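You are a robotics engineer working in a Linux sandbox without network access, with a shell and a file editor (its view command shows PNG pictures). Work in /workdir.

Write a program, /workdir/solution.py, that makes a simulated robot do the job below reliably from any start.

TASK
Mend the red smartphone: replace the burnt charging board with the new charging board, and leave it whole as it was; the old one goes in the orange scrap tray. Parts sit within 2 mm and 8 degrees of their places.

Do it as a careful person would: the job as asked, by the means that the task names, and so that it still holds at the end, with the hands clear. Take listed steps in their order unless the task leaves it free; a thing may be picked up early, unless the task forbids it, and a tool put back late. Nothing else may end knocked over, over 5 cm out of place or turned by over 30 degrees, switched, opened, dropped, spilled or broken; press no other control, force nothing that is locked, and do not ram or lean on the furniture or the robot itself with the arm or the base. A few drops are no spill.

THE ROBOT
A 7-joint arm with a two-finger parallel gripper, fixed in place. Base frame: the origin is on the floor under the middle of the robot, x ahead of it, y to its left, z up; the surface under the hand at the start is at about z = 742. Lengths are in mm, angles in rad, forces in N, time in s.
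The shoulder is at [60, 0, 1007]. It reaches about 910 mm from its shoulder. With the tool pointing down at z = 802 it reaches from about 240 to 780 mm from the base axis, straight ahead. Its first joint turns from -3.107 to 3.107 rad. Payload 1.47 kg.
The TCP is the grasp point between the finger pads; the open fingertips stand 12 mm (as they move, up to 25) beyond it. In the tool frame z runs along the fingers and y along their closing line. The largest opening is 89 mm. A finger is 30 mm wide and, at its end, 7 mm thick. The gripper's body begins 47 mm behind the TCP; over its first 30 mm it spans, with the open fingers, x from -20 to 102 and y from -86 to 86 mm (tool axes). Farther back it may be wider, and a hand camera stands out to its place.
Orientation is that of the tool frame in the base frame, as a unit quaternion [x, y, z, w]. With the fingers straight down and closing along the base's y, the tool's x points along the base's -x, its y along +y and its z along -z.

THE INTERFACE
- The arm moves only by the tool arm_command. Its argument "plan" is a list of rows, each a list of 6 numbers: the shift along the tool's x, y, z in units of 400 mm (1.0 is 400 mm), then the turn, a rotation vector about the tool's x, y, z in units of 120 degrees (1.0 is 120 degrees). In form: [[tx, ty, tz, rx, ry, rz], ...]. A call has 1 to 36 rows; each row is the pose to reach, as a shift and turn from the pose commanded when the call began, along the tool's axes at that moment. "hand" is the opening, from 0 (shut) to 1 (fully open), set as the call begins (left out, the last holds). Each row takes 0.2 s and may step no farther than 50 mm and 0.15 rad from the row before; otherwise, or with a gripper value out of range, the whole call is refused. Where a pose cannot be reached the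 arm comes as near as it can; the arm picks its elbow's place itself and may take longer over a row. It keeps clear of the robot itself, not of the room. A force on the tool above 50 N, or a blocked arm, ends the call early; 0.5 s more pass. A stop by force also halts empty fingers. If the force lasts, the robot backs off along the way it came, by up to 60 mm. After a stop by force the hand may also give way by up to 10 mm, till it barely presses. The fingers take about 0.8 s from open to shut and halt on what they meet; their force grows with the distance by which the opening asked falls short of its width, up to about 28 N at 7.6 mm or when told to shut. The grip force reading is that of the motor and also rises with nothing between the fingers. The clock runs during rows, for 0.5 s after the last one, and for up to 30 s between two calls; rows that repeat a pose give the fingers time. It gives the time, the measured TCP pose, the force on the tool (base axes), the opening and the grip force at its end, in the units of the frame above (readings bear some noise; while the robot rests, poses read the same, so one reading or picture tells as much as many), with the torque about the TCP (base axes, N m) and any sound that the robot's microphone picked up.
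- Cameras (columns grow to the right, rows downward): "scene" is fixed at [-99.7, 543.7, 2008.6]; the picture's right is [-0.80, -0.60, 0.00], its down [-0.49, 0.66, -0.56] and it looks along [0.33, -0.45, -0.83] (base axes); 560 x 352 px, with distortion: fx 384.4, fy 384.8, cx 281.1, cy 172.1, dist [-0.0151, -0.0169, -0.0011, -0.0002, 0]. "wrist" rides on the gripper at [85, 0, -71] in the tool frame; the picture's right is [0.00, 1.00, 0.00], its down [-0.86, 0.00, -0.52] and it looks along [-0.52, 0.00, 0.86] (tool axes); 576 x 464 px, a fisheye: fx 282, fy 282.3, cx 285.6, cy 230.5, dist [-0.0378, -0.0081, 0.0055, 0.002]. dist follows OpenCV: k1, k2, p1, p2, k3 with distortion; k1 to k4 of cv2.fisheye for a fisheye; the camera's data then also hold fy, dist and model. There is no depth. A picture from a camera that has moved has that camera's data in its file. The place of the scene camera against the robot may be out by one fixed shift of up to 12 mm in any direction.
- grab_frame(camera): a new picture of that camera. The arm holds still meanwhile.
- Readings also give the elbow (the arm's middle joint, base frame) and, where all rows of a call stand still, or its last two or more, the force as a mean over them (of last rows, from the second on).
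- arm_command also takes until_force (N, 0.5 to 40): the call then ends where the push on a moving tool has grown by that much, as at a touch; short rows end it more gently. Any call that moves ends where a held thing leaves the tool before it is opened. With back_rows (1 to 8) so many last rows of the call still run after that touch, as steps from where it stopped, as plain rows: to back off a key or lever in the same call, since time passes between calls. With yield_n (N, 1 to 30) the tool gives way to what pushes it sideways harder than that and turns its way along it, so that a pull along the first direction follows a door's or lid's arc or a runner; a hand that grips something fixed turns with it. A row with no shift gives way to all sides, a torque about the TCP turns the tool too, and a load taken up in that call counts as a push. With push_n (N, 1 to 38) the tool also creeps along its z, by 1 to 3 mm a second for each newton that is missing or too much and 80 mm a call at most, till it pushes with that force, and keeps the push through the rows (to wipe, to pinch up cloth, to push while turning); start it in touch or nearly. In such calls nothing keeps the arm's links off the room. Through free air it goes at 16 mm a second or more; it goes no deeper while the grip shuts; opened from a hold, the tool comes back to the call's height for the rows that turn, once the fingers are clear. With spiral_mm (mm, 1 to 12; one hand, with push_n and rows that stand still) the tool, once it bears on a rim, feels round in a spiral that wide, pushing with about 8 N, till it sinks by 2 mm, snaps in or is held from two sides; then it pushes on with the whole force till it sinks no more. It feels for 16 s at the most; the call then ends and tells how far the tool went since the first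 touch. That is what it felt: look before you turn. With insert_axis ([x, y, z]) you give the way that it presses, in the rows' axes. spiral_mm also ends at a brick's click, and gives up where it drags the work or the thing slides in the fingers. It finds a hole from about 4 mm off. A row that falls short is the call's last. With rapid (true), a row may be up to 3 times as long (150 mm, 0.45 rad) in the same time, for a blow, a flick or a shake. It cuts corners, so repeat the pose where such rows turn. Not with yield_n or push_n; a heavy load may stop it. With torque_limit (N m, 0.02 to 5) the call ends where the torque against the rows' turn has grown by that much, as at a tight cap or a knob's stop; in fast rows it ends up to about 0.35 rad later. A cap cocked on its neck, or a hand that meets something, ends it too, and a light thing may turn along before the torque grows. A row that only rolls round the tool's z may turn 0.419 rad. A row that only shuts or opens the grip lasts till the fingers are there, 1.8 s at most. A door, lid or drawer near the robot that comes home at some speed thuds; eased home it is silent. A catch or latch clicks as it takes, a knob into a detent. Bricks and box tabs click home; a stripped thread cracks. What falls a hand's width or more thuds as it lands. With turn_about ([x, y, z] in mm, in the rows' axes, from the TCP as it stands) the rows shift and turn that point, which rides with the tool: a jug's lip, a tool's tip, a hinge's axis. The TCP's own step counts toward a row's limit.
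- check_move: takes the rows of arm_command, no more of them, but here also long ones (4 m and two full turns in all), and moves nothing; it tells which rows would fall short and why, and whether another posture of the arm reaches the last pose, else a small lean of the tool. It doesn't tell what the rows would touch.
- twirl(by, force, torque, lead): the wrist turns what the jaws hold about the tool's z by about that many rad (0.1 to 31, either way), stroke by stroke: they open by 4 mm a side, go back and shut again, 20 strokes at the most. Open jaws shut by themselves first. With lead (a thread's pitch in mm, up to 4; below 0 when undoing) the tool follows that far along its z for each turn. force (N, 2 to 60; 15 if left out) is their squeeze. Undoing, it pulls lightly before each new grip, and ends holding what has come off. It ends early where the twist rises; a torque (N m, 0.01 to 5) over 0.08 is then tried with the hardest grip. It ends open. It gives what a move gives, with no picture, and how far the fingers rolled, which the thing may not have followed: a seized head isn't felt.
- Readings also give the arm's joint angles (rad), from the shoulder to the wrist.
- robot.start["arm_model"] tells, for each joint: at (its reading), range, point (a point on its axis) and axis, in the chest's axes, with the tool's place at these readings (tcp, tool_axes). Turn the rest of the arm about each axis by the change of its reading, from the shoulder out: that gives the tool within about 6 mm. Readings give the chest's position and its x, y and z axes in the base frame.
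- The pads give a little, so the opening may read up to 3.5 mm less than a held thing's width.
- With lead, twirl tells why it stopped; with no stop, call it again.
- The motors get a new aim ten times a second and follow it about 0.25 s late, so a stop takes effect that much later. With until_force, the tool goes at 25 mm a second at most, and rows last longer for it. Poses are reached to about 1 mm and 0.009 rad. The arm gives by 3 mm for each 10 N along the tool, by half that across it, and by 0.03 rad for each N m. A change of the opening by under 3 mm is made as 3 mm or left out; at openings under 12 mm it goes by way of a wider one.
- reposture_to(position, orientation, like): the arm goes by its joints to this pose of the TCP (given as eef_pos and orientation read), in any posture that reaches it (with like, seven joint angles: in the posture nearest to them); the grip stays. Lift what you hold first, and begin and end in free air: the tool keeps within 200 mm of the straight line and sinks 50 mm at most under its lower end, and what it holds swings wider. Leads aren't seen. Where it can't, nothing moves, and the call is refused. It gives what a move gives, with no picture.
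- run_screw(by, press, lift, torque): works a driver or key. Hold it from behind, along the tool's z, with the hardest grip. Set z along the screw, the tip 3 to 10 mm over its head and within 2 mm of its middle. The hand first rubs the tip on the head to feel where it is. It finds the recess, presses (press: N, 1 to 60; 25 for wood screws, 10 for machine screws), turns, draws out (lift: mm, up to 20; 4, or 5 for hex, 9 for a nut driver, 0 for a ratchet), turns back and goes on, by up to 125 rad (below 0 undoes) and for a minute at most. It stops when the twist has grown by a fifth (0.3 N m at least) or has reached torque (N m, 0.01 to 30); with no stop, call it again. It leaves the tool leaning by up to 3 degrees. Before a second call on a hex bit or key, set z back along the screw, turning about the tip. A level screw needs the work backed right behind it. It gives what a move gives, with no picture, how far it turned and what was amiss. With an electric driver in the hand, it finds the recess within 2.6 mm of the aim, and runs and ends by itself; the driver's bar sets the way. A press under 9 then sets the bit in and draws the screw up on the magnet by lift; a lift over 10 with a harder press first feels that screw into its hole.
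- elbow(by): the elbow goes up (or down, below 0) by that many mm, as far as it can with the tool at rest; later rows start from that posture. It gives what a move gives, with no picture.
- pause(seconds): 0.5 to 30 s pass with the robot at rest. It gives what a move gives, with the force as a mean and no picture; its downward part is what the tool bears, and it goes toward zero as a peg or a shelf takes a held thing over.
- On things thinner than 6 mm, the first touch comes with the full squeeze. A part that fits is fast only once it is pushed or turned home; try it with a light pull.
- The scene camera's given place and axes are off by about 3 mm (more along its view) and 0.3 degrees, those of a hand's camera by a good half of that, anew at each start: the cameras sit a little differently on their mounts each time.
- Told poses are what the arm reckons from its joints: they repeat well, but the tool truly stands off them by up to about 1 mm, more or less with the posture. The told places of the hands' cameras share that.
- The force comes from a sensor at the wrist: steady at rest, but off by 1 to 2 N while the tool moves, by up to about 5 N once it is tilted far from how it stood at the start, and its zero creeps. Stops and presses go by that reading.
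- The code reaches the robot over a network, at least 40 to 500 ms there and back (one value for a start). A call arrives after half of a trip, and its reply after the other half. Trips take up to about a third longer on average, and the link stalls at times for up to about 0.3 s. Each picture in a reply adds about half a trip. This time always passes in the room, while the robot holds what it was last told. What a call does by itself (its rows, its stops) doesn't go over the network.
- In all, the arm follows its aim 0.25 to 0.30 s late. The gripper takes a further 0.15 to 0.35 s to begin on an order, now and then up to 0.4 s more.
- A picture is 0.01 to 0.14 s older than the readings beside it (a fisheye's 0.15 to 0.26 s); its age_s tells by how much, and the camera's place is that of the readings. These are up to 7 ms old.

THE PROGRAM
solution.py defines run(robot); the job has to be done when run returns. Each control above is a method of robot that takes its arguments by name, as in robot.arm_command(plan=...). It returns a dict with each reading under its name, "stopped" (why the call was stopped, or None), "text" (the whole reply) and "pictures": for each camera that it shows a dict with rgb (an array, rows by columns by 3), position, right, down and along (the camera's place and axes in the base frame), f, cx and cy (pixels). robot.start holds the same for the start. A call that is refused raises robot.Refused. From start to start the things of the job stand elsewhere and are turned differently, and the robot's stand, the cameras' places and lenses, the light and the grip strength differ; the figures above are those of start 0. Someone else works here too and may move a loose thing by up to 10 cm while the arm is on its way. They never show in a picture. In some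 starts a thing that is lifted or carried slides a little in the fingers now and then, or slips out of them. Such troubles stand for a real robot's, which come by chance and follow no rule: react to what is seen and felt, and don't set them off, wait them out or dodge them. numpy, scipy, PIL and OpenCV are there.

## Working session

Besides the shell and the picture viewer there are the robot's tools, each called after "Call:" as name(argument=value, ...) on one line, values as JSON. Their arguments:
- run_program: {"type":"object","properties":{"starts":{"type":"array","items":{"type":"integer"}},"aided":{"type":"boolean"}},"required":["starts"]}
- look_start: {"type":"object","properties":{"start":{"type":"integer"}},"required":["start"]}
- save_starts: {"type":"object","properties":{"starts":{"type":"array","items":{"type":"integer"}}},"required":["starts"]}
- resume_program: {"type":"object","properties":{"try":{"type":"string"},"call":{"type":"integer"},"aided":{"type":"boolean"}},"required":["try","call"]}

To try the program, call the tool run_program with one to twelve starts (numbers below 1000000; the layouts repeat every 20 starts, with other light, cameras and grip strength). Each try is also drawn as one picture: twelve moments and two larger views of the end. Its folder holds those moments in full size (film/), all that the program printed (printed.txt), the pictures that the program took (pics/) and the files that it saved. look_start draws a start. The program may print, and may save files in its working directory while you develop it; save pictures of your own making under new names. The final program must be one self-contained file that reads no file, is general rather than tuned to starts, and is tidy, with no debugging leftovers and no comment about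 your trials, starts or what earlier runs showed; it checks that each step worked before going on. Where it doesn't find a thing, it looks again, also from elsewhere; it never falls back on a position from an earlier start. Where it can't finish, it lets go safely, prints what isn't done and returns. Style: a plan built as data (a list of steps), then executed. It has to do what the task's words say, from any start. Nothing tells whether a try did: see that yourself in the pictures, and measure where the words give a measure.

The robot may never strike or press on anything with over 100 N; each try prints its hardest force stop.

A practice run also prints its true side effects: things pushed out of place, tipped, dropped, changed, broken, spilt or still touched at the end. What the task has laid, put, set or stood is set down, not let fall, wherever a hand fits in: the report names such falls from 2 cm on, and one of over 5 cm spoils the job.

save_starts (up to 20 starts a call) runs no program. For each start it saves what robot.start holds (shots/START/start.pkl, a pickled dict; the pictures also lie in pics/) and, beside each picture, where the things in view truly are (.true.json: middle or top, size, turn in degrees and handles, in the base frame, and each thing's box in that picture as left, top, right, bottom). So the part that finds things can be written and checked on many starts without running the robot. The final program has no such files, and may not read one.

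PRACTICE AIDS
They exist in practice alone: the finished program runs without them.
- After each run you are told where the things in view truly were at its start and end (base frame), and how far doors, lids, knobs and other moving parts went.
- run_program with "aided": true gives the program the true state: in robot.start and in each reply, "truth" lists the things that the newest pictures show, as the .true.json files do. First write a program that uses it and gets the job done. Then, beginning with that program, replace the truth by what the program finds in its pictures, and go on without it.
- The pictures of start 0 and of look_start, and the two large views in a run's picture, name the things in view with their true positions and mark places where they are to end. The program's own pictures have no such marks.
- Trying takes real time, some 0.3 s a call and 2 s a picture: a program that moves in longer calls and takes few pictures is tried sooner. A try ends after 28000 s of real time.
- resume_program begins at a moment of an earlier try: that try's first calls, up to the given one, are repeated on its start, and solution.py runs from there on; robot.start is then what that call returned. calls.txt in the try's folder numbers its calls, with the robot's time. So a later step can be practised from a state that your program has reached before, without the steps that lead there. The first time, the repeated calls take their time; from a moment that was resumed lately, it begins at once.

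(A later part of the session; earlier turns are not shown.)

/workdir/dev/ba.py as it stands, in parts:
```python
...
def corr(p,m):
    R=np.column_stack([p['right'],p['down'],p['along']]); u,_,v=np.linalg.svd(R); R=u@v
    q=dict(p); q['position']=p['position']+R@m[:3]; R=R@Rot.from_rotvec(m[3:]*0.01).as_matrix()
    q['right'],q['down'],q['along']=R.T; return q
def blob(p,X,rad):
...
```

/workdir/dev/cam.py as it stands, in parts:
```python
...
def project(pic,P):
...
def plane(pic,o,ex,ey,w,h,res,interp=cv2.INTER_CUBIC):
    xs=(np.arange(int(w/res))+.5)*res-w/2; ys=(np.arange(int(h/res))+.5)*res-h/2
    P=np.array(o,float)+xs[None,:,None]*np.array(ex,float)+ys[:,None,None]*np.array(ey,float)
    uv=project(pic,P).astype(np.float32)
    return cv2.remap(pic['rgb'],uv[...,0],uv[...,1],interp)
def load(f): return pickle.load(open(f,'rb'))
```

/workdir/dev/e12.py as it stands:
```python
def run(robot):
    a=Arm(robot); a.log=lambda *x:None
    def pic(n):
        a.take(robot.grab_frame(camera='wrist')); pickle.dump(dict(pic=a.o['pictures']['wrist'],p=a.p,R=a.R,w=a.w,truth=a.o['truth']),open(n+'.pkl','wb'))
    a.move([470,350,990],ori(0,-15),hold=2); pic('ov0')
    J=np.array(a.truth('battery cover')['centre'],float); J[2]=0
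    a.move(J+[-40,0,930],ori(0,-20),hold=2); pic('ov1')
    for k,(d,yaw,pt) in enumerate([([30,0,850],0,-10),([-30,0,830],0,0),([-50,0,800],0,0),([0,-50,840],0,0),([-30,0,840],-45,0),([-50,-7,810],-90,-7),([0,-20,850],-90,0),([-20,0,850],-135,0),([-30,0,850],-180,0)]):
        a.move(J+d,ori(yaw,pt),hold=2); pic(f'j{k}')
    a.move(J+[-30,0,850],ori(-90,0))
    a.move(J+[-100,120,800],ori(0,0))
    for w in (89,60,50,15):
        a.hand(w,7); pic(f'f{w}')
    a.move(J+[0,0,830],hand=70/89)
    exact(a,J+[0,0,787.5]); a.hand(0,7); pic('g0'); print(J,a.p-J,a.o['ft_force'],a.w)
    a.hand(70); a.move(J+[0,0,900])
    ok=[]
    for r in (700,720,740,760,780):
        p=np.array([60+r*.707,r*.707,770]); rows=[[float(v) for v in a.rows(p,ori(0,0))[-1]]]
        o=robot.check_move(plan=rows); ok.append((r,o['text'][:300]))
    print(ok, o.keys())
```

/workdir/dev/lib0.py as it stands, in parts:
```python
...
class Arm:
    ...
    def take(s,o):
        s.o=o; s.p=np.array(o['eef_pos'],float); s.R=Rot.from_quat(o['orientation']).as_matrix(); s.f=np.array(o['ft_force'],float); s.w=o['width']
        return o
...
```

```bash
cd /workdir && cat dev/cam.py dev/ba.py; ls dev runs; nproc; free -g; python3 -c "import cv2,scipy,numpy;print(cv2.__version__,scipy.__version__,numpy.__version__)"
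```

```text
import numpy as np, cv2, pickle
def project(pic,P):
    P=np.asarray(P,float); d=P-pic['position']
    x=d@pic['right']; y=d@pic['down']; z=d@pic['along']; k=pic['dist']
    if pic['model']=='fisheye':
        r=np.hypot(x,y); th=np.arctan2(r,z); t2=th*th
        s=th*(1+t2*(k[0]+t2*(k[1]+t2*(k[2]+t2*k[3]))))/np.maximum(r,1e-9)
        u,v=x*s,y*s
    else:
        a,b=x/z,y/z; r2=a*a+b*b; g=1+r2*(k[0]+r2*(k[1]+r2*k[4]))
        u=a*g+2*k[2]*a*b+k[3]*(r2+2*a*a); v=b*g+k[2]*(r2+2*b*b)+2*k[3]*a*b
    return np.stack([pic['f']*u+pic['cx'],pic['fy']*v+pic['cy']],-1)
def plane(pic,o,ex,ey,w,h,res,interp=cv2.INTER_CUBIC):
    xs=(np.arange(int(w/res))+.5)*res-w/2; ys=(np.arange(int(h/res))+.5)*res-h/2
    P=np.array(o,float)+xs[None,:,None]*np.array(ex,float)+ys[:,None,None]*np.array(ey,float)
    uv=project(pic,P).astype(np.float32)
    return cv2.remap(pic['rgb'],uv[...,0],uv[...,1],interp)
def load(f): return pickle.load(open(f,'rb'))
import sys,glob; sys.path.insert(0,'dev')
from cam import *
from scipy.spatial.transform import Rotation as Rot
from scipy.optimize import least_squares
np.set_printoptions(precision=2,suppress=True,linewidth=160)
def corr(p,m):
    R=np.column_stack([p['right'],p['down'],p['along']]); u,_,v=np.linalg.svd(R); R=u@v
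    q=dict(p); q['position']=p['position']+R@m[:3]; R=R@Rot.from_rotvec(m[3:]*0.01).as_matrix()
    q['right'],q['down'],q['along']=R.T; return q
def blob(p,X,rad):
    im=plane(p,X,[1,0,0],[0,1,0],20,20,0.2,cv2.INTER_LINEAR).astype(float).min(2)
    im=cv2.GaussianBlur(im,(0,0),1)
    hi=im[30:70,30:70].max(); lo=np.percentile(im,40)
    if hi-lo<50: return None
    n,lab,st,c=cv2.connectedComponentsWithStats((im>(hi+lo)/2).astype(np.uint8))
    best=None
    for k in range(1,n):
        w,h,A=st[k,2]*.2,st[k,3]*.2,st[k,4]*.04
        if abs(w-2*rad)<1.5 and abs(h-2*rad)<1.5 and A>0.6*w*h and np.hypot(*(c[k]-49.5))<25: best=(c[k]-49.5)*.2,np.sqrt(A/np.pi)
    if best is None: return None
    return project(p,X+[*best[0],0]),best[1]
if __name__=='__main__':
    D=[load(f) for f in sorted(glob.glob('runs/0*_start1/*.pkl')) if not any(k in f for k in ('leaf','fing'))]
    L=np.array([[470+sx*75,300+sy*33,749] for sx in(-1,1) for sy in(-1,1)]+[[401,300,763],[539,300,763]],float); m=np.zeros(6)
    print(np.array([d['R'].T@(d['pic']['position']-d['p']) for d in D]).std(0))
    for it in range(3):
        obs=[];rads=[[] for _ in L]
        for i,d in enumerate(D):
            p=corr(d['pic'],m)
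            for k,X in enumerate(L):
                b=blob(p,X,4 if k<4 else 2.7)
                if b: obs.append((i,k,b[0])); rads[k].append(b[1])
        def res(x):
            P=[corr(d['pic'],x[:6]) for d in D]; LL=x[6:].reshape(-1,3)
            return np.concatenate([project(P[i],LL[k])-uv for i,k,uv in obs]+[x[:3]*.03,x[3:6]*.1])
        r=least_squares(res,np.r_[m,L.ravel()],loss='soft_l1',f_scale=0.3); m=r.x[:6]; L=r.x[6:].reshape(-1,3)
        print(len(obs),'rms',np.sqrt(np.mean(r.fun**2)),'med',np.median(abs(r.fun)),m)
    print(L-[470,300,0],[np.median(x).round(2) for x in rads]); np.save('dev/m1.npy',m)
    e=r.fun[:-6].reshape(-1,2)
    for i in range(0,len(D),4):
        s=[j for j,o in enumerate(obs) if o[0]==i]
        if s: print(i,D[i]['p'],len(s),e[s].mean(0),e[s].std(0))
dev:
ba.py
cam.py
e1.py
e10.py
e11.py
e12.py
e2.py
e3.py
e4.py
e5.py
e6.py
e7.py
e8.py
e9.py
lib0.py
m1.npy

runs:
002_start1
003_start1
004_start1
005_start1
006_start1
007_start1
008_start1
009_start1
010_start1
011_start1
012_start1
013_start1
014_start1
015_start1
016_start1
017_start1
018_start0
018_start1
018_start12
018_start16
018_start19
018_start2
018_start3
018_start7
2
               total        used        free      shared  buff/cache   available
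Mem:               3           0           3           0           0           3
Swap:              0           0           0
4.12.0 1.16.1 2.3.5
```

```bash
cd /workdir && python3 - <<'E'
s=open('dev/e12.py').read()
s=s.replace("a.take(robot.grab_frame(camera='wrist')); pickle.dump(dict(pic=a.o['pictures']['wrist'],p=a.p,R=a.R,w=a.w,truth=a.o['truth'])","g=robot.grab_frame(camera='wrist'); a.o['truth']=g['truth']; pickle.dump(dict(pic=g['pictures']['wrist'],p=a.p,R=a.R,w=a.w,truth=g['truth'])")
s=s.replace("print(ok, o.keys())","print([(r,t[:120]) for r,t in ok], o.keys())")
open('dev/e12.py','w').write(s)
E
cat dev/lib0.py dev/e12.py > solution.py
```

```text
(no output)
```

Call:
run_program(starts=[0], aided=true)

```text
start 0: the program ran to its end; ended at 58 s after 44 calls; force stops 0; side effects: none; picture: runs/019_start0/film.png
truly, at the start (base frame, mm): new charging board middle [354.0, 255.0, 744.0], turned -58.0 degrees; battery cover middle [470.0, 400.0, 769.0], turned -90.0 degrees; orange scrap tray top [337.0, 382.0, 746.0], turned 83.0 degrees; black plug middle [396.0, 144.0, 748.0], turned 0.0 degrees; white plug middle [444.0, 142.0, 746.0], turned 0.0 degrees; yellow plug middle [348.0, 144.0, 748.0], turned 0.0 degrees; red plug middle [300.0, 144.0, 748.0], turned 0.0 degrees; scrap tray middle [337.0, 382.0, 752.0], turned 83.0 degrees
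truly, at the end (base frame, mm): new charging board middle [354.0, 255.0, 744.0], turned -58.0 degrees; battery cover middle [470.0, 400.0, 769.0], turned -90.0 degrees; orange scrap tray top [337.0, 382.0, 746.0], turned 83.0 degrees; scrap tray middle [337.0, 382.0, 752.0], turned 83.0 degrees; leaflet middle [756.0, 433.0, 873.0], turned -87.0 degrees; white plug middle [444.0, 142.0, 746.0], turned 0.0 degrees; black plug middle [396.0, 144.0, 748.0], turned 0.0 degrees; yellow plug middle [348.0, 144.0, 748.0], turned 0.0 degrees; red plug middle [300.0, 144.0, 748.0], turned 0.0 degrees
[470. 400.   0.] [-3.000e-01 -1.000e-01  7.885e+02] [0.0, -0.1, 0.4] 60.0
[(700, 'every row is in reach'), (720, 'every row is in reach'), (740, 'would fall short: row 1 (row 1: the arm is stretched; short by 19.0 mm and 0.0 rad; no clear posture reaches the last po'), (760, 'would fall short: row 1 (row 1: the arm is stretched; short by 44.0 mm and 0.0 rad; no clear posture reaches the last po'), (780, 'would fall short: row 1 (row 1: the arm is stretched; short by 67.0 mm and 0.0 rad; no clear posture reaches the last po')] dict_keys(['stopped', 'text', 'would fall short', 'truth', 'pictures'])
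```

Call:
run_program(starts=[1,2,3,7,12,16,19], aided=true)

```text
start 1: the program ran to its end; ended at 55 s after 43 calls; force stops 0; side effects: none; picture: runs/020_start1/film.png
truly, at the start (base frame, mm): new charging board middle [495.0, 122.0, 744.0], turned -96.0 degrees; battery cover middle [470.0, 300.0, 769.0], turned -90.0 degrees; orange scrap tray top [400.0, 168.0, 746.0], turned -14.0 degrees; scrap tray middle [400.0, 168.0, 752.0], turned -14.0 degrees; white plug middle [444.0, 42.0, 746.0], turned 0.0 degrees; black plug middle [396.0, 44.0, 748.0], turned 0.0 degrees; yellow plug middle [348.0, 44.0, 748.0], turned 0.0 degrees; red plug middle [300.0, 44.0, 748.0], turned 0.0 degrees; leaflet middle [745.0, 404.0, 873.0], turned -92.0 degrees
truly, at the end (base frame, mm): new charging board middle [495.0, 122.0, 744.0], turned -96.0 degrees; battery cover middle [470.0, 300.0, 769.0], turned -90.0 degrees; orange scrap tray top [400.0, 168.0, 746.0], turned -14.0 degrees; scrap tray middle [400.0, 168.0, 752.0], turned -14.0 degrees; leaflet middle [745.0, 404.0, 873.0], turned -92.0 degrees; white plug middle [444.0, 42.0, 746.0], turned 0.0 degrees; black plug middle [396.0, 44.0, 748.0], turned 0.0 degrees; yellow plug middle [348.0, 44.0, 748.0], turned 0.0 degrees; red plug middle [300.0, 44.0, 748.0], turned 0.0 degrees
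[470. 300.   0.] [-1.000e-01 -7.000e-01  7.875e+02] [1.6, -1.7, 0.3] 60.1
[(700, 'every row is in reach'), (720, 'every row is in reach'), (740, 'would fall short: row 1 (row 1: the arm is stretched; short by 17.0 mm and 0.0 rad; no clear posture reaches the last po'), (760, 'would fall short: row 1 (row 1: the arm is stretched; short by 41.0 mm and 0.0 rad; no clear posture reaches the last po'), (780, 'would fall short: row 1 (row 1: the arm is stretched; short by 64.0 mm and 0.0 rad; no clear posture reaches the last po')] dict_keys(['stopped', 'text', 'would fall short', 'truth', 'pictures'])

start 2: the program ran to its end; ended at 59 s after 47 calls; force stops 0; side effects: none; picture: runs/020_start2/film.png
truly, at the start (base frame, mm): new charging board middle [502.0, 229.0, 744.0], turned -83.0 degrees; battery cover middle [470.0, 350.0, 769.0], turned -90.0 degrees; orange scrap tray top [390.0, 207.0, 746.0], turned 75.0 degrees; scrap tray middle [390.0, 207.0, 752.0], turned 75.0 degrees; red plug middle [300.0, 94.0, 748.0], turned 0.0 degrees
truly, at the end (base frame, mm): new charging board middle [502.0, 229.0, 744.0], turned -83.0 degrees; battery cover middle [470.0, 350.0, 769.0], turned -90.0 degrees; orange scrap tray top [390.0, 207.0, 746.0], turned 75.0 degrees; scrap tray middle [390.0, 207.0, 752.0], turned 75.0 degrees; white plug middle [444.0, 92.0, 746.0], turned 0.0 degrees; black plug middle [396.0, 94.0, 748.0], turned 0.0 degrees; leaflet middle [788.0, 370.0, 873.0], turned -94.0 degrees; yellow plug middle [348.0, 94.0, 748.0], turned 0.0 degrees; red plug middle [300.0, 94.0, 748.0], turned 0.0 degrees
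[470. 350.   0.] [ 0.000e+00 -3.000e-01  7.872e+02] [1.5, -2.3, -0.2] 59.9
[(700, 'every row is in reach'), (720, 'every row is in reach'), (740, 'would fall short: row 1 (row 1: the arm is stretched; short by 18.0 mm and 0.0 rad; no clear posture reaches the last po'), (760, 'would fall short: row 1 (row 1: the arm is stretched; short by 41.0 mm and 0.0 rad; no clear posture reaches the last po'), (780, 'would fall short: row 1 (row 1: the arm is stretched; short by 64.0 mm and 0.0 rad; no clear posture reaches the last po')] dict_keys(['stopped', 'text', 'would fall short', 'truth', 'pictures'])

start 3: the program ran to its end; ended at 57 s after 45 calls; force stops 0; side effects: none; picture: runs/020_start3/film.png
truly, at the start (base frame, mm): new charging board middle [594.0, 182.0, 744.0], turned -122.0 degrees; battery cover middle [520.0, 300.0, 769.0], turned -90.0 degrees; orange scrap tray top [415.0, 182.0, 746.0], turned -90.0 degrees; scrap tray middle [415.0, 182.0, 752.0], turned -90.0 degrees; black plug middle [446.0, 44.0, 748.0], turned 0.0 degrees; yellow plug middle [398.0, 44.0, 748.0], turned 0.0 degrees; white plug middle [494.0, 42.0, 746.0], turned 0.0 degrees; red plug middle [350.0, 44.0, 748.0], turned 0.0 degrees
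truly, at the end (base frame, mm): new charging board middle [594.0, 182.0, 744.0], turned -122.0 degrees; battery cover middle [520.0, 300.0, 769.0], turned -90.0 degrees; orange scrap tray top [415.0, 182.0, 746.0], turned -90.0 degrees; scrap tray middle [415.0, 182.0, 752.0], turned -90.0 degrees; white plug middle [494.0, 42.0, 746.0], turned 0.0 degrees; black plug middle [446.0, 44.0, 748.0], turned 0.0 degrees; leaflet middle [828.0, 334.0, 873.0], turned -82.0 degrees; yellow plug middle [398.0, 44.0, 748.0], turned 0.0 degrees; red plug middle [350.0, 44.0, 748.0], turned 0.0 degrees
[520. 300.   0.] [ 3.000e-01 -4.000e-01  7.876e+02] [2.4, -0.8, -0.1] 59.9
[(700, 'every row is in reach'), (720, 'every row is in reach'), (740, 'would fall short: row 1 (row 1: the arm is stretched; short by 20.0 mm and 0.0 rad; no clear posture reaches the last po'), (760, 'would fall short: row 1 (row 1: the arm is stretched; short by 45.0 mm and 0.0 rad; no clear posture reaches the last po'), (780, 'would fall short: row 1 (row 1: the arm is stretched; short by 69.0 mm and 0.0 rad; no clear posture reaches the last po')] dict_keys(['stopped', 'text', 'would fall short', 'truth', 'pictures'])

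start 7: the program ran to its end; ended at 64 s after 53 calls; force stops 0; side effects: none; picture: runs/020_start7/film.png
truly, at the start (base frame, mm): new charging board middle [663.0, 246.0, 744.0], turned -105.0 degrees; battery cover middle [620.0, 400.0, 769.0], turned -90.0 degrees; orange scrap tray top [554.0, 269.0, 746.0], turned -99.0 degrees; red plug middle [450.0, 144.0, 748.0], turned 0.0 degrees; yellow plug middle [498.0, 144.0, 748.0], turned 0.0 degrees; black plug middle [546.0, 144.0, 748.0], turned 0.0 degrees; white plug middle [594.0, 142.0, 746.0], turned 0.0 degrees; scrap tray middle [554.0, 269.0, 752.0], turned -99.0 degrees
truly, at the end (base frame, mm): new charging board middle [663.0, 246.0, 744.0], turned -105.0 degrees; battery cover middle [620.0, 400.0, 769.0], turned -90.0 degrees; orange scrap tray top [554.0, 269.0, 746.0], turned -99.0 degrees; scrap tray middle [554.0, 269.0, 752.0], turned -99.0 degrees; white plug middle [594.0, 142.0, 746.0], turned 0.0 degrees; black plug middle [546.0, 144.0, 748.0], turned 0.0 degrees; leaflet middle [889.0, 557.0, 873.0], turned -87.0 degrees; yellow plug middle [498.0, 144.0, 748.0], turned 0.0 degrees; red plug middle [450.0, 144.0, 748.0], turned 0.0 degrees
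[620. 400.   0.] [ 1.000e-01 -1.000e+00  7.878e+02] [-0.8, -2.5, 1.0] 60.1
[(700, 'every row is in reach'), (720, 'every row is in reach'), (740, 'would fall short: row 1 (row 1: the arm is stretched; short by 57.0 mm and 0.0 rad; no clear posture reaches the last po'), (760, 'would fall short: row 1 (row 1: the arm is stretched; short by 106.0 mm and 0.0 rad; no clear posture reaches the last p'), (780, 'would fall short: row 1 (row 1: the arm is stretched; short by 135.0 mm and 0.0 rad; no clear posture reaches the last p')] dict_keys(['stopped', 'text', 'would fall short', 'truth', 'pictures'])

start 12: the program ran to its end; ended at 79 s after 53 calls; force stops 0; side effects: none; picture: runs/020_start12/film.png
truly, at the start (base frame, mm): new charging board middle [551.0, 340.0, 744.0], turned -114.0 degrees; battery cover middle [570.0, 450.0, 769.0], turned -90.0 degrees; orange scrap tray top [465.0, 332.0, 746.0], turned -90.0 degrees; scrap tray middle [465.0, 332.0, 752.0], turned -90.0 degrees; yellow plug middle [448.0, 194.0, 748.0], turned 0.0 degrees; black plug middle [496.0, 194.0, 748.0], turned 0.0 degrees; red plug middle [400.0, 194.0, 748.0], turned 0.0 degrees; white plug middle [544.0, 192.0, 746.0], turned 0.0 degrees
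truly, at the end (base frame, mm): new charging board middle [551.0, 340.0, 744.0], turned -114.0 degrees; battery cover middle [570.0, 450.0, 769.0], turned -90.0 degrees; orange scrap tray top [465.0, 332.0, 746.0], turned -90.0 degrees; scrap tray middle [465.0, 332.0, 752.0], turned -90.0 degrees; white plug middle [544.0, 192.0, 746.0], turned 0.0 degrees; leaflet middle [872.0, 465.0, 873.0], turned -100.0 degrees; black plug middle [496.0, 194.0, 748.0], turned 0.0 degrees; yellow plug middle [448.0, 194.0, 748.0], turned 0.0 degrees; red plug middle [400.0, 194.0, 748.0], turned 0.0 degrees
[570. 450.   0.] [-3.000e-01 -1.000e-01  7.885e+02] [-0.2, 0.3, 0.0] 60.0
[(700, 'every row is in reach'), (720, 'every row is in reach'), (740, 'would fall short: row 1 (row 1: the arm is stretched; short by 30.0 mm and 0.0 rad; no clear posture reaches the last po'), (760, 'would fall short: row 1 (row 1: the arm is stretched; short by 65.0 mm and 0.0 rad; no clear posture reaches the last po'), (780, 'would fall short: row 1 (row 1: the arm is stretched; short by 94.0 mm and 0.0 rad; no clear posture reaches the last po')] dict_keys(['stopped', 'text', 'would fall short', 'truth', 'pictures'])

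start 16: the program ran to its end; ended at 80 s after 52 calls; force stops 0; side effects: none; picture: runs/020_start16/film.png
truly, at the start (base frame, mm): new charging board middle [518.0, 271.0, 744.0], turned -55.0 degrees; battery cover middle [570.0, 400.0, 769.0], turned -90.0 degrees; orange scrap tray top [434.0, 433.0, 746.0], turned 87.0 degrees; scrap tray middle [434.0, 433.0, 752.0], turned 87.0 degrees; red plug middle [400.0, 144.0, 748.0], turned 0.0 degrees
truly, at the end (base frame, mm): new charging board middle [518.0, 271.0, 744.0], turned -55.0 degrees; battery cover middle [570.0, 400.0, 769.0], turned -90.0 degrees; orange scrap tray top [434.0, 433.0, 746.0], turned 87.0 degrees; scrap tray middle [434.0, 433.0, 752.0], turned 87.0 degrees; white plug middle [544.0, 142.0, 746.0], turned 0.0 degrees; black plug middle [496.0, 144.0, 748.0], turned 0.0 degrees; leaflet middle [883.0, 396.0, 873.0], turned -81.0 degrees; yellow plug middle [448.0, 144.0, 748.0], turned 0.0 degrees; red plug middle [400.0, 144.0, 748.0], turned 0.0 degrees
[570. 400.   0.] [-1.000e-01 -2.000e-01  7.887e+02] [0.4, 0.2, 0.1] 59.9
[(700, 'every row is in reach'), (720, 'every row is in reach'), (740, 'would fall short: row 1 (row 1: the arm is stretched; short by 28.0 mm and 0.0 rad; no clear posture reaches the last po'), (760, 'would fall short: row 1 (row 1: the arm is stretched; short by 60.0 mm and 0.0 rad; no clear posture reaches the last po'), (780, 'would fall short: row 1 (row 1: the arm is stretched; short by 86.0 mm and 0.0 rad; no clear posture reaches the last po')] dict_keys(['stopped', 'text', 'would fall short', 'truth', 'pictures'])

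start 19: the program ran to its end; ended at 67 s after 53 calls; force stops 0; side effects: none; picture: runs/020_start19/film.png
truly, at the start (base frame, mm): new charging board middle [586.0, 201.0, 750.0], turned -122.0 degrees; battery cover middle [570.0, 350.0, 769.0], turned -90.0 degrees; orange scrap tray top [440.0, 401.0, 746.0], turned 64.0 degrees; red plug middle [400.0, 94.0, 748.0], turned 0.0 degrees; yellow plug middle [448.0, 94.0, 748.0], turned 0.0 degrees; black plug middle [496.0, 94.0, 748.0], turned 0.0 degrees; white plug middle [544.0, 92.0, 746.0], turned 0.0 degrees
truly, at the end (base frame, mm): new charging board middle [586.0, 201.0, 750.0], turned -122.0 degrees; battery cover middle [570.0, 350.0, 769.0], turned -90.0 degrees; orange scrap tray top [440.0, 401.0, 746.0], turned 64.0 degrees
[570. 350.   0.] [-482.2 -185.5  786.8] [0.3, -0.2, 0.1] 0.0
[(700, "would fall short: row 1 (row 1: the arm would meet the robot's body; short by 168.0 mm and 0.0 rad; no clear posture rea"), (720, "would fall short: row 1 (row 1: the arm would meet the robot's body; short by 179.0 mm and 0.0 rad; no clear posture rea"), (740, "would fall short: row 1 (row 1: the arm would meet the robot's body; short by 190.0 mm and 0.0 rad; no clear posture rea"), (760, "would fall short: row 1 (row 1: the arm would meet the robot's body; short by 204.0 mm and 0.0 rad; no clear posture rea"), (780, "would fall short: row 1 (row 1: the arm would meet the robot's body; short by 218.0 mm and 0.0 rad; no clear posture rea")] dict_keys(['stopped', 'text', 'would fall short', 'truth', 'pictures'])
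```

```bash
cd /workdir && ls runs/020_start19 runs/020_start19/pics | head -70; cut -c1-260 runs/020_start19/calls.txt | head -40; python3 - <<'E'
import sys; sys.path.insert(0,'dev')
from cam import *
from scipy.spatial.transform import Rotation as Rot
for s in (19,12,16,7):
  print(s)
  for n in ['ov0','ov1']+[f'j{k}' for k in range(9)]+['f89','g0']:
    d=load(f'runs/020_start{s}/{n}.pkl'); print('  ',n,d['p'],np.round(Rot.from_matrix(d['R']@np.diag([-1,1,-1])).as_euler('ZYX',degrees=True),1))
E
```

```text
runs/020_start19:
calls.txt
f15.pkl
f50.pkl
f60.pkl
f89.pkl
film
film.png
g0.pkl
j0.pkl
j1.pkl
j2.pkl
j3.pkl
j4.pkl
j5.pkl
j6.pkl
j7.pkl
j8.pkl
ov0.pkl
ov1.pkl
pics
printed.txt
solution.py

runs/020_start19/pics:
000_scene.json
000_scene.png
000_wrist.json
000_wrist.png
002_wrist.json
002_wrist.png
004_wrist.json
004_wrist.png
007_wrist.json
007_wrist.png
009_wrist.json
009_wrist.png
011_wrist.json
011_wrist.png
014_wrist.json
014_wrist.png
016_wrist.json
016_wrist.png
018_wrist.json
018_wrist.png
020_wrist.json
020_wrist.png
023_wrist.json
023_wrist.png
025_wrist.json
025_wrist.png
031_wrist.json
031_wrist.png
033_wrist.json
033_wrist.png
036_wrist.json
036_wrist.png
038_wrist.json
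038_wrist.png
056_wrist.json
056_wrist.png
1 3.0 s arm_command
2 3.3 s grab_frame
3 4.7 s arm_command
4 5.0 s grab_frame
5 6.5 s arm_command
6 6.8 s grab_frame
7 8.5 s arm_command
8 8.8 s grab_frame
9 10.3 s arm_command
10 10.7 s grab_frame
11 12.6 s arm_command
12 12.8 s grab_frame
13 14.2 s arm_command
14 14.5 s grab_frame
15 15.6 s arm_command
16 15.9 s grab_frame
17 17.0 s arm_command
18 17.3 s grab_frame
19 18.4 s arm_command
20 18.7 s grab_frame
21 19.8 s arm_command
22 20.1 s grab_frame
23 23.6 s arm_command
24 27.0 s arm_command
25 29.2 s arm_command
26 29.5 s grab_frame
27 32.4 s arm_command
28 32.7 s grab_frame
29 35.4 s arm_command
30 35.7 s grab_frame
31 38.6 s arm_command
32 38.9 s grab_frame
33 40.6 s arm_command
34 41.8 s arm_command
35 43.0 s arm_command
36 45.4 s arm_command
37 46.8 s arm_command
38 49.6 s arm_command
39 52.4 s arm_command
40 54.1 s arm_command
19
   ov0 [464.6 326.4 995. ] [-0.  14.  -0.1]
   ov1 [476.8 325.6 981.3] [ 0.6 15.1  0.1]
   j0 [534.5 327.1 922.4] [ 1.1  7.6 -0. ]
   j1 [475.7 325.8 900.3] [ 1.1 -2.6 -0.1]
   j2 [456.8 324.5 869.2] [ 1.1 -2.5 -0.1]
   j3 [505.7 276.6 911.4] [ 1.1 -2.5 -0.1]
   j4 [499.  284.9 910.7] [-8.1 -2.5 -0.2]
   j5 [499.  285.  910.7] [-8.  -2.5 -0.1]
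   j6 [499.  286.7 912.3] [-8.  -2.6 -0. ]
   j7 [499.  286.6 911.7] [-8.  -2.6 -0. ]
   j8 [499.  286.6 911.7] [-8.  -2.6 -0. ]
   f89 [554.4 158.3 864.1] [171.8   2.6  -0.4]
   g0 [ 87.8 164.5 786.8] [172.2   2.8   0.8]
12
   ov0 [469.9 350.3 989.3] [ 0.  15.1  0. ]
   ov1 [521.1 435.7 937.9] [-0.2 19.1 -0.3]
   j0 [590.4 434.2 858.7] [0.2 9.1 0.2]
   j1 [532.5 435.4 838.4] [-0.  -0.9  0.1]
   j2 [512.2 435.6 807.4] [ 0.1 -0.9 -0. ]
   j3 [562.  385.4 848.4] [-0.  -0.9  0.1]
   j4 [531.9 435.5 848.3] [-45.2  -0.5   0.5]
   j5 [512.8 428.9 818.1] [-90.1   7.2   0.7]
   j6 [562.3 415.8 858.2] [-90.   0.   1.]
   j7 [542.3 435.7 858.2] [-135.1    0.5    0.5]
   j8 [531.5 435.5 858.1] [179.9   0.7  -0. ]
   f89 [462.5 555.8 807. ] [-0.1 -0.7  0.1]
   g0 [569.7 449.9 788.5] [-0.1 -0.8  0.2]
16
   ov0 [470.1 349.6 989.7] [-0.1 14.9  0.1]
   ov1 [530.6 400.1 929.7] [-0.1 20.   0.1]
   j0 [599.8 399.9 850.5] [-0.  10.2 -0.1]
   j1 [540.2 399.7 830.4] [0. 0. 0.]
   j2 [520.  399.4 800.2] [0. 0. 0.]
   j3 [570.4 349.9 840. ] [0. 0. 0.]
   j4 [539.8 399.6 839.6] [-44.9   0.2   0.2]
   j5 [520.  392.7 809.7] [-90.2   6.9  -0.1]
   j6 [570.1 379.6 850.1] [-90.2  -0.   -0.2]
   j7 [550.4 400.  849.8] [-1.348e+02  2.000e-01  1.000e-01]
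   j8 [539.9 399.8 849.9] [ 1.8e+02  1.0e-01 -2.0e-01]
   f89 [469.9 519.6 800.1] [ 0.  -0.1  0. ]
   g0 [569.9 399.8 788.7] [ 0.2  0.  -0.1]
7
   ov0 [470.1 350.  989.8] [-0.3 15.1 -0.1]
   ov1 [554.3 387.9 943.6] [ 0.  18.9  0. ]
   j0 [609.2 387.3 882.3] [ 0.1 10.8  0.1]
   j1 [548.8 386.9 863.4] [-0.2  1.   0.1]
   j2 [529.3 387.1 833.6] [-0.2  1.   0.1]
   j3 [578.8 336.9 872.6] [-0.2  1.   0.1]
   j4 [548.7 387.5 873.3] [-45.    0.8  -0.5]
   j5 [528.4 380.1 843.9] [-90.2   7.4  -0.9]
   j6 [579.4 366.8 883.2] [-90.2   0.4  -0.9]
   j7 [559.1 387.4 883. ] [-134.8   -0.3   -0.7]
   j8 [549.3 387.6 883.5] [-179.9   -1.    -0. ]
   f89 [478.8 507.5 835.2] [-0.2  0.7  0.1]
   g0 [620.1 399.  787.8] [0.  0.9 0. ]
```

```bash
cd /workdir && python3 - <<'E'
import pickle,numpy as np,json
np.set_printoptions(precision=2,suppress=True,linewidth=200)
for s in range(20):
    d=pickle.load(open(f'shots/{s}/start.pkl','rb'))
    print(s,d['eef_pos'],d['orientation'],d['joint angles'],d['elbow'],d['chest position'])
print(d.keys()); print(d['arm_model']); print(d['text'][:1500])
E
```

```text
0 [417.0, 184.8, 1004.2] [0.0, 1.0, 0.0, 0.001] [1.176, -0.314, -0.625, 2.19, -0.194, 1.213, -2.498] [69.1, -58.1, 1299.1] [0.1, -0.2, 1006.9]
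1 [474.1, 229.0, 990.9] [0.001, 1.0, 0.0, 0.0] [0.457, -0.003, 0.047, 1.976, 0.002, 1.169, -2.635] [104.7, 25.0, 1300.3] [-0.0, 0.2, 1006.8]
2 [284.6, 439.5, 1030.4] [0.0, 1.0, -0.001, 0.0] [1.101, 0.051, -0.002, 1.799, 0.0, 1.293, -2.042] [90.0, 59.9, 1297.0] [-0.1, -0.1, 1007.1]
3 [448.4, 270.8, 1090.2] [-0.001, 1.0, -0.002, 0.0] [0.609, -0.014, 0.0, 1.702, -0.002, 1.454, -2.532] [100.0, 27.9, 1301.0] [-0.1, 0.1, 1007.0]
4 [372.2, 289.0, 1090.6] [0.0, 1.0, 0.0, 0.0] [0.731, -0.178, 0.014, 1.878, 0.002, 1.442, -2.396] [59.0, 0.1, 1305.0] [-0.2, 0.1, 1007.0]
5 [358.8, 231.1, 1085.8] [-0.001, 1.0, 0.0, 0.0] [0.855, -0.344, -0.161, 2.042, -0.054, 1.442, -2.433] [32.9, -43.0, 1300.1] [-0.1, 0.2, 1007.1]
6 [134.7, 443.7, 1064.4] [0.001, 1.0, 0.0, 0.0] [1.384, -0.099, 0.017, 1.873, 0.003, 1.37, -1.738] [63.0, 22.9, 1304.1] [0.0, -0.1, 1007.0]
7 [367.9, 134.3, 1005.4] [0.0, 1.0, -0.001, 0.0] [1.089, -0.579, -0.553, 2.374, -0.305, 1.29, -2.442] [27.1, -122.0, 1277.1] [0.1, 0.1, 1007.0]
8 [413.6, 30.3, 1028.7] [0.0, 1.0, 0.0, 0.0] [1.381, -0.859, -0.911, 2.224, -0.642, 1.543, -2.442] [62.9, -205.0, 1223.0] [-0.1, 0.1, 1007.1]
9 [151.6, 329.9, 1081.4] [0.0, 1.0, 0.0, 0.0] [1.319, -0.461, -0.014, 2.152, -0.007, 1.449, -1.834] [39.9, -81.0, 1293.0] [-0.1, -0.0, 1007.2]
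10 [393.5, 343.7, 1046.0] [0.0, 1.0, 0.0, 0.0] [0.738, -0.003, 0.061, 1.817, 0.002, 1.328, -2.342] [96.1, 37.1, 1300.1] [0.0, 0.0, 1006.8]
11 [108.9, 404.7, 1069.2] [0.0, 1.0, 0.0, 0.0] [1.447, -0.243, 0.003, 2.002, 0.002, 1.382, -1.691] [57.0, -18.9, 1304.1] [0.1, 0.1, 1006.9]
12 [462.7, 266.3, 1015.5] [0.0, 1.0, 0.0, 0.0] [0.506, 0.017, 0.079, 1.88, -0.002, 1.244, -2.557] [107.9, 31.0, 1299.0] [-0.1, -0.1, 1006.8]
13 [190.3, 311.8, 994.5] [0.001, 1.0, 0.0, 0.0] [1.136, -0.469, 0.033, 2.407, 0.016, 1.204, -1.979] [22.0, -77.1, 1292.0] [0.1, -0.1, 1006.9]
14 [462.7, 11.4, 989.6] [-0.001, 1.0, 0.0, 0.0] [1.545, 1.065, -2.019, 2.142, 0.909, 1.628, 2.407] [113.9, 244.1, 1169.1] [-0.1, 0.0, 1007.1]
15 [209.6, 449.3, 1042.8] [0.0, 1.0, 0.0, 0.0] [1.232, -0.021, 0.016, 1.848, 0.0, 1.314, -1.894] [75.0, 44.0, 1301.2] [-0.1, 0.0, 1006.9]
16 [306.2, 405.9, 1094.6] [0.0, 1.0, 0.0, 0.0] [1.021, -0.009, 0.003, 1.686, 0.0, 1.464, -2.115] [86.0, 43.0, 1299.9] [-0.0, 0.1, 1007.1]
17 [260.6, 397.0, 1094.4] [0.001, 1.0, 0.0, -0.001] [1.087, -0.11, 0.014, 1.798, 0.003, 1.456, -2.039] [69.2, 17.9, 1303.9] [-0.0, 0.1, 1006.9]
18 [284.8, 440.0, 1005.5] [0.0, 1.0, 0.0, 0.0] [1.086, 0.059, 0.012, 1.861, 0.0, 1.223, -2.042] [92.1, 62.2, 1296.1] [0.0, 0.2, 1007.0]
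19 [388.9, -48.0, 1081.4] [0.0, 1.0, 0.0, 0.001] [-1.417, -0.88, 0.785, 2.133, 0.583, 1.693, 2.372] [66.1, 206.0, 1221.8] [0.0, -0.1, 1007.1]
dict_keys(['stopped', 'text', 't', 'eef_pos', 'orientation', 'ft_force', 'torque', 'width', 'grip_force', 'joint angles', 'elbow', 'chest position', 'chest axes', 'pictures', 'arm_model'])
{'at': [-1.41773, -0.88034, 0.78592, 2.13244, 0.58259, 1.69227, 2.3719], 'range': [[-3.05433, 3.05433], [-2.02458, 2.05949], [-3.05433, 3.05433], [-0.05236, 3.15905], [-3.05433, 3.05433], [-1.65806, 3.10669], [-3.05433, 3.05433]], 'point': [[60.0, 0.0, 0.0], [60.0, 0.0, 0.0], [25.5, 223.2, 186.6], [65.9, 205.6, 215.2], [333.9, 5.0, 321.3], [333.9, 5.0, 321.3], [388.5, -47.9, 224.3]], 'axis': [[0.0, 0.0, 1.0], [0.9883, 0.1525, 0.0], [-0.1176, 0.7619, 0.6369], [0.6298, 0.5531, -0.5454], [0.7125, -0.691, 0.122], [0.6961, 0.7179, 0.0008], [0.0011, 0.0, -1.0]], 'slides': [False, False, False, False, False, False, False], 'tcp': [388.7, -48.0, 74.5], 'tool_axes': [[-1.0, 0.0003, -0.0011], [0.0003, 1.0, 0.0], [0.0011, 0.0, -1.0]]}
t: 0.0
eef_pos: [388.9, -48.0, 1081.4]
orientation: [0.0, 1.0, 0.0, 0.001]
ft_force: [0.0, 0.0, 0.0]
torque: [0.0, 0.0, 0.0]
width: 88.9
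grip_force: 0.0
joint angles: [-1.417, -0.88, 0.785, 2.133, 0.583, 1.693, 2.372]
elbow: [66.1, 206.0, 1221.8]
chest position: [0.0, -0.1, 1007.1]
chest axes: [[1.0, 0.0, 0.0], [0.0, 1.0, 0.0], [0.0, 0.0, 1.0]]
```

View /workdir/runs/020_start19/film.png

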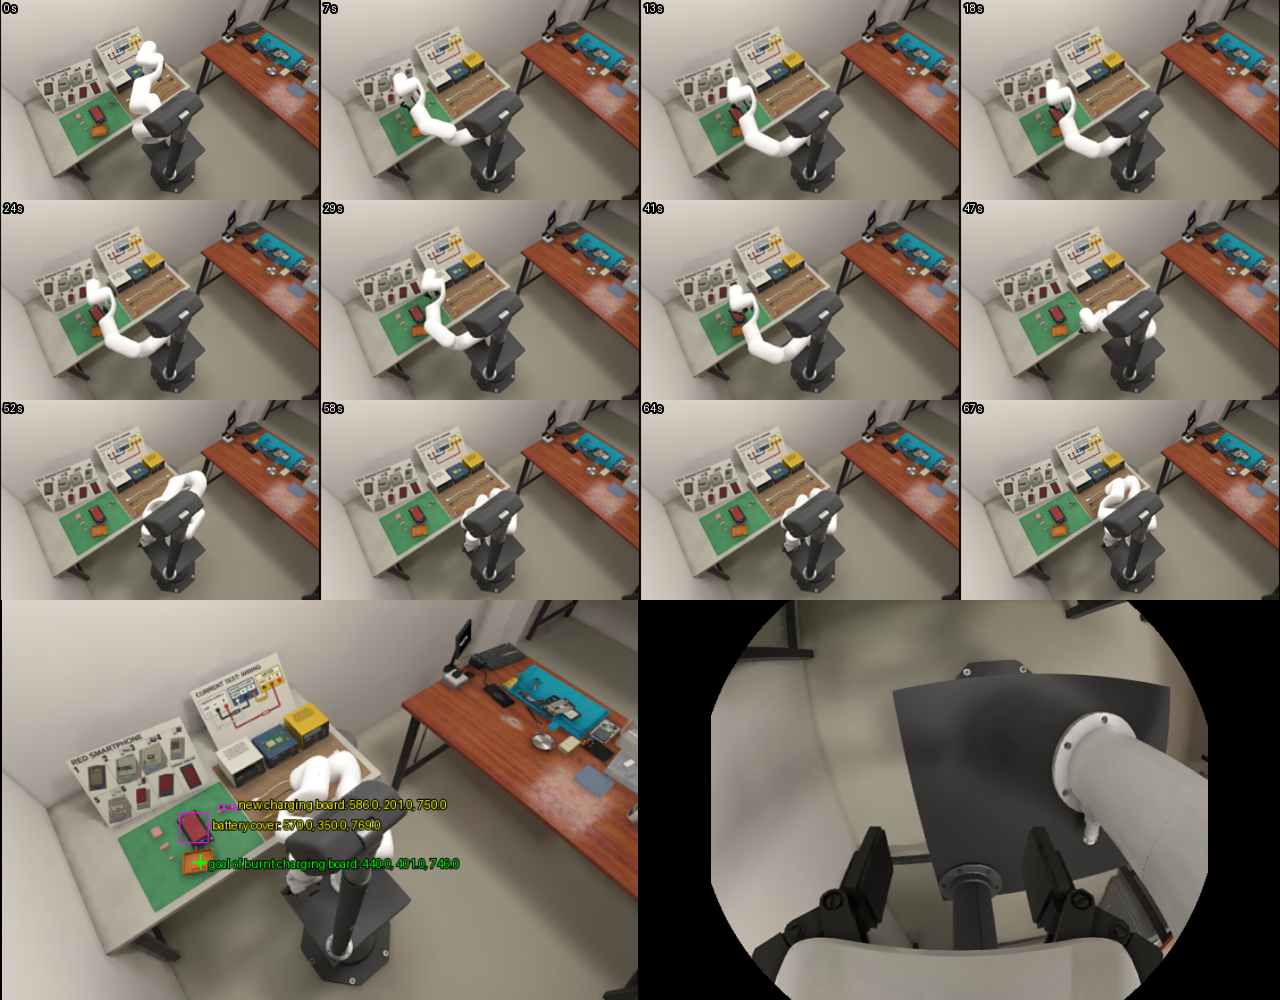

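```bash
cd /workdir
cat > dev/ba2.py <<'E'
import sys,glob; sys.path.insert(0,'dev')
from ba import *
runs={0:'019_start0',1:'020_start1',2:'020_start2',3:'020_start3',7:'020_start7',12:'020_start12',16:'020_start16'}
S=np.array([[sx*73.9,sy*33.05,752] for sx in(-1,1) for sy in(-1,1)]+[[-69.4,0,765.4],[69.4,0,765.4]],float)
out={}
for s,r_ in runs.items():
    D=[load(f'runs/{r_}/j{k}.pkl') for k in range(9)]; g=load(f'runs/{r_}/g0.pkl')
    J=np.array([t for t in D[0]['truth'] if t['name']=='battery cover'][0]['centre'],float); J[2]=0
    for sel in (range(9),(1,4,6,7,8)):
        x=np.zeros(10); DD=[D[i] for i in sel]
        def L(x): return J+x[6:9]+S@Rot.from_rotvec([0,0,x[9]*.01]).as_matrix().T
        for it in range(3):
            obs=[]
            for i,d in enumerate(DD):
                p=corr(d['pic'],x[:6])
                for k,X in enumerate(L(x)):
                    b=blob(p,X,4 if k<4 else 2.7)
                    if b: obs.append((i,k,b[0]))
            def res(x):
                P=[corr(d['pic'],x[:6]) for d in DD]; LL=L(x)
                return np.concatenate([project(P[i],LL[k])-uv for i,k,uv in obs]+[x[:3]*.1,x[3:6]*.5])
            r=least_squares(res,x,loss='soft_l1',f_scale=0.3); x=r.x
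        print(s,len(obs),'rms %.2f'%np.sqrt(np.mean(r.fun**2)),x[:6],'jig',x[6:],'grip',(g['p']-J)[1].round(2))
        out.setdefault(s,x)
pickle.dump(out,open('dev/mounts.pkl','wb'))
E
python3 dev/ba2.py; python3 - <<'E'
import sys; sys.path.insert(0,'/workdir/dev')
from cam import *
ims=[load(f'/workdir/runs/020_start{s}/{n}.pkl')['pic']['rgb'] for s,n in ((2,'ov0'),(2,'j1'),(16,'j6'),(16,'f50'),(3,'j8'),(12,'g0'))]
cv2.imwrite('/workdir/view/a.png',np.vstack([np.hstack(ims[:3]),np.hstack(ims[3:])])[:,:,::-1])
E
```

```text
0 37 rms 0.25 [-0.9   0.16 -1.28  0.5  -0.28  0.23] jig [-0.16  0.83 -0.67 -0.33] grip -0.1
0 19 rms 0.15 [-1.07 -0.86 -0.34  0.24 -0.19  0.12] jig [-0.2   0.75 -1.96 -0.16] grip -0.1
1 36 rms 0.28 [ 1.01 -2.1   1.28 -0.13 -0.12  0.22] jig [-0.06  0.05 -0.54 -0.06] grip -0.7
1 19 rms 0.22 [ 0.5  -0.8  -0.33  0.07  0.16  0.07] jig [-0.04  0.13  1.42  0.2 ] grip -0.7
2 37 rms 0.31 [-1.41  1.05  2.1  -0.1   0.24 -0.03] jig [-0.29  0.24 -0.83 -0.28] grip -0.3
2 20 rms 0.29 [-1.58  1.46  1.12 -0.25  0.25  0.32] jig [-0.37  0.1   0.29 -0.5 ] grip -0.3
3 36 rms 0.25 [ 0.32  1.64 -2.11  0.1  -0.3   0.5 ] jig [-0.2  -1.26 -0.28 -0.33] grip -0.4
3 20 rms 0.18 [ 0.27  0.21  0.47  0.14 -0.31  0.26] jig [-0.31 -1.21 -3.15 -0.03] grip -0.4
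7 35 rms 0.18 [ 1.36  1.05  0.52  0.01  0.21 -0.38] jig [ 0.74 -1.32 -1.54  0.23] grip -1.0
7 20 rms 0.16 [ 1.41  1.4   0.04 -0.01  0.18 -0.22] jig [ 0.76 -1.47 -0.82  0.12] grip -1.0
12 38 rms 0.27 [ 1.81  2.08 -0.95  0.53  0.03  0.3 ] jig [-0.07 -0.91  0.23 -0.19] grip -0.1
12 22 rms 0.26 [ 1.69  0.88 -0.38  0.13  0.15 -0.41] jig [-0.25 -0.71 -0.51  0.56] grip -0.1
16 36 rms 0.25 [-0.54 -0.26 -0.94  0.57  0.51  0.04] jig [ 0.38 -0.84 -0.13  0.07] grip -0.2
16 20 rms 0.18 [-0.26 -1.28 -0.6   0.12  0.35 -0.13] jig [ 0.29 -0.86 -0.72  0.29] grip -0.2
```

View /workdir/view/a.png

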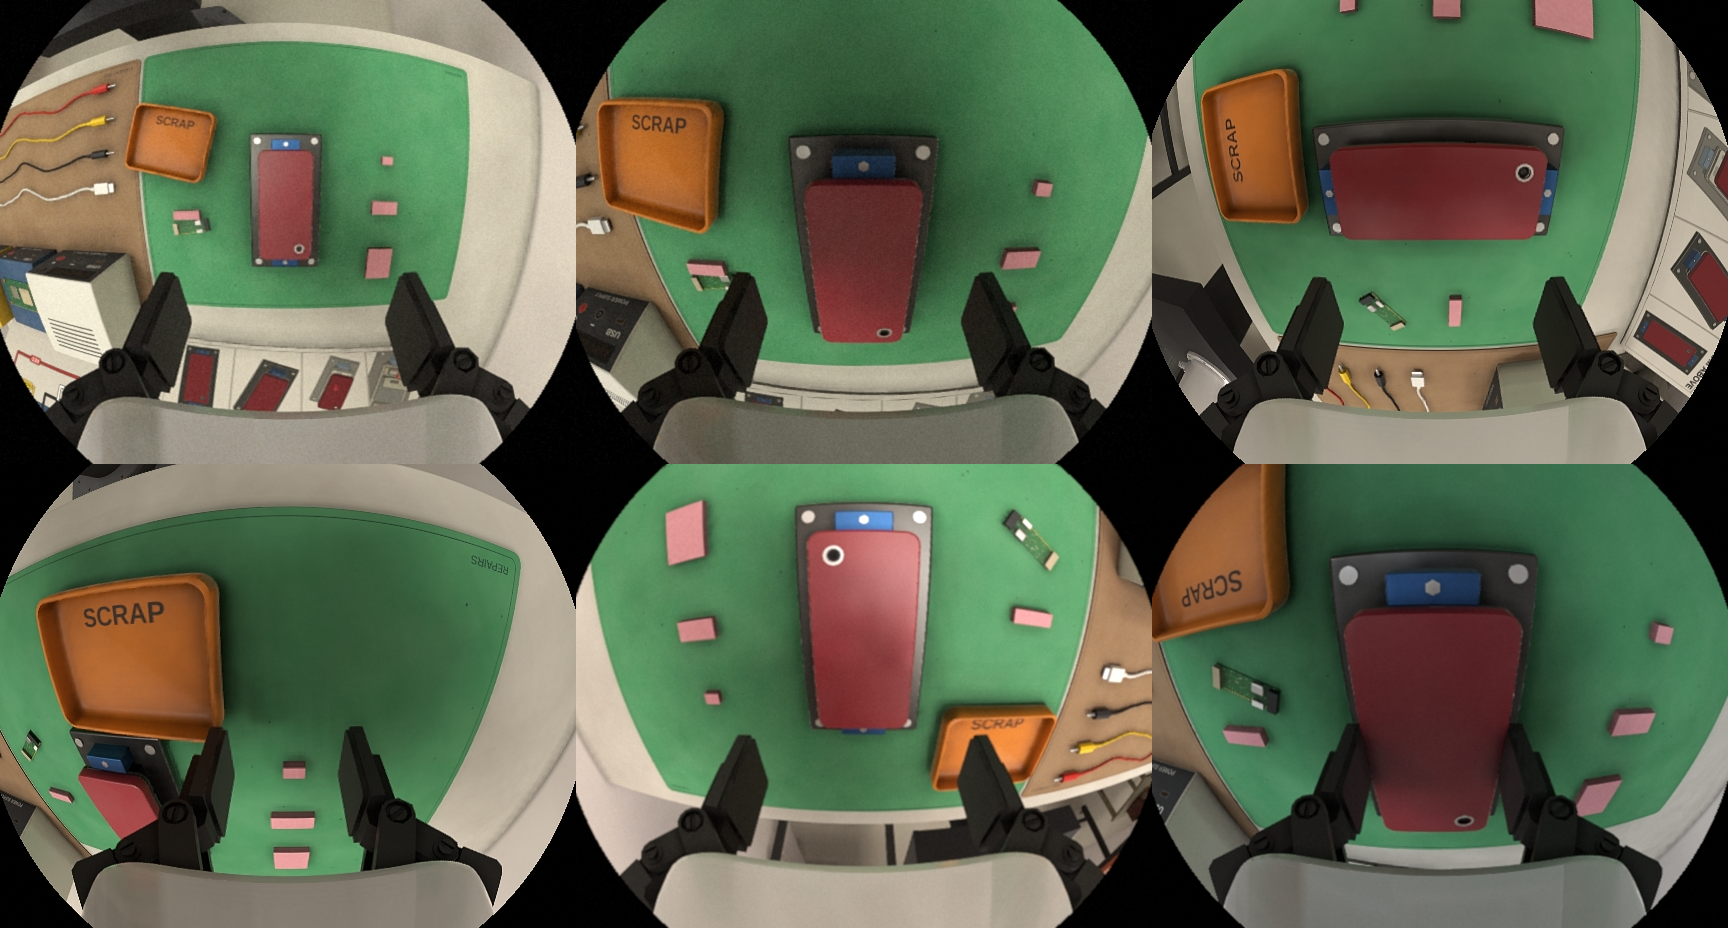

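```bash
cd /workdir && cat > dev/fing.py <<'E'
import sys,glob; sys.path.insert(0,'dev')
from ba import *
runs={0:'019_start0',1:'020_start1',2:'020_start2',3:'020_start3',7:'020_start7',12:'020_start12',16:'020_start16'}
M=pickle.load(open('dev/mounts.pkl','rb'))
def tip(w): return float(np.interp(w,[0,15,25,40,52,62,75,89],[24.0,25.1,25.2,24.1,22.5,20.6,17.2,12.2]))
rows=[]
for s in (0,3,7,12):
    row=[]
    for w in (60,15):
        d=load(f'runs/{runs[s]}/f{w}.pkl'); p=corr(d['pic'],M[s][:6]); R=d['R']; W=d['w']
        for sg in (-1,1):
            o=d['p']+R@[15,sg*W/2,tip(W)-8]
            im=plane(p,o,R[:,1],-R[:,2],30,36,0.08); im=(255*(im/255.)**0.6).astype(np.uint8)
            cv2.line(im,(187,0),(187,450),(255,0,0),1); cv2.line(im,(0,125),(375,125),(255,0,0),1)
            row.append(im)
    rows.append(np.hstack(row))
cv2.imwrite('view/a.png',cv2.resize(np.vstack(rows)[:,:,::-1],None,fx=.75,fy=.75,interpolation=cv2.INTER_AREA))
E
python3 dev/fing.py
```

```text
(no output)
```

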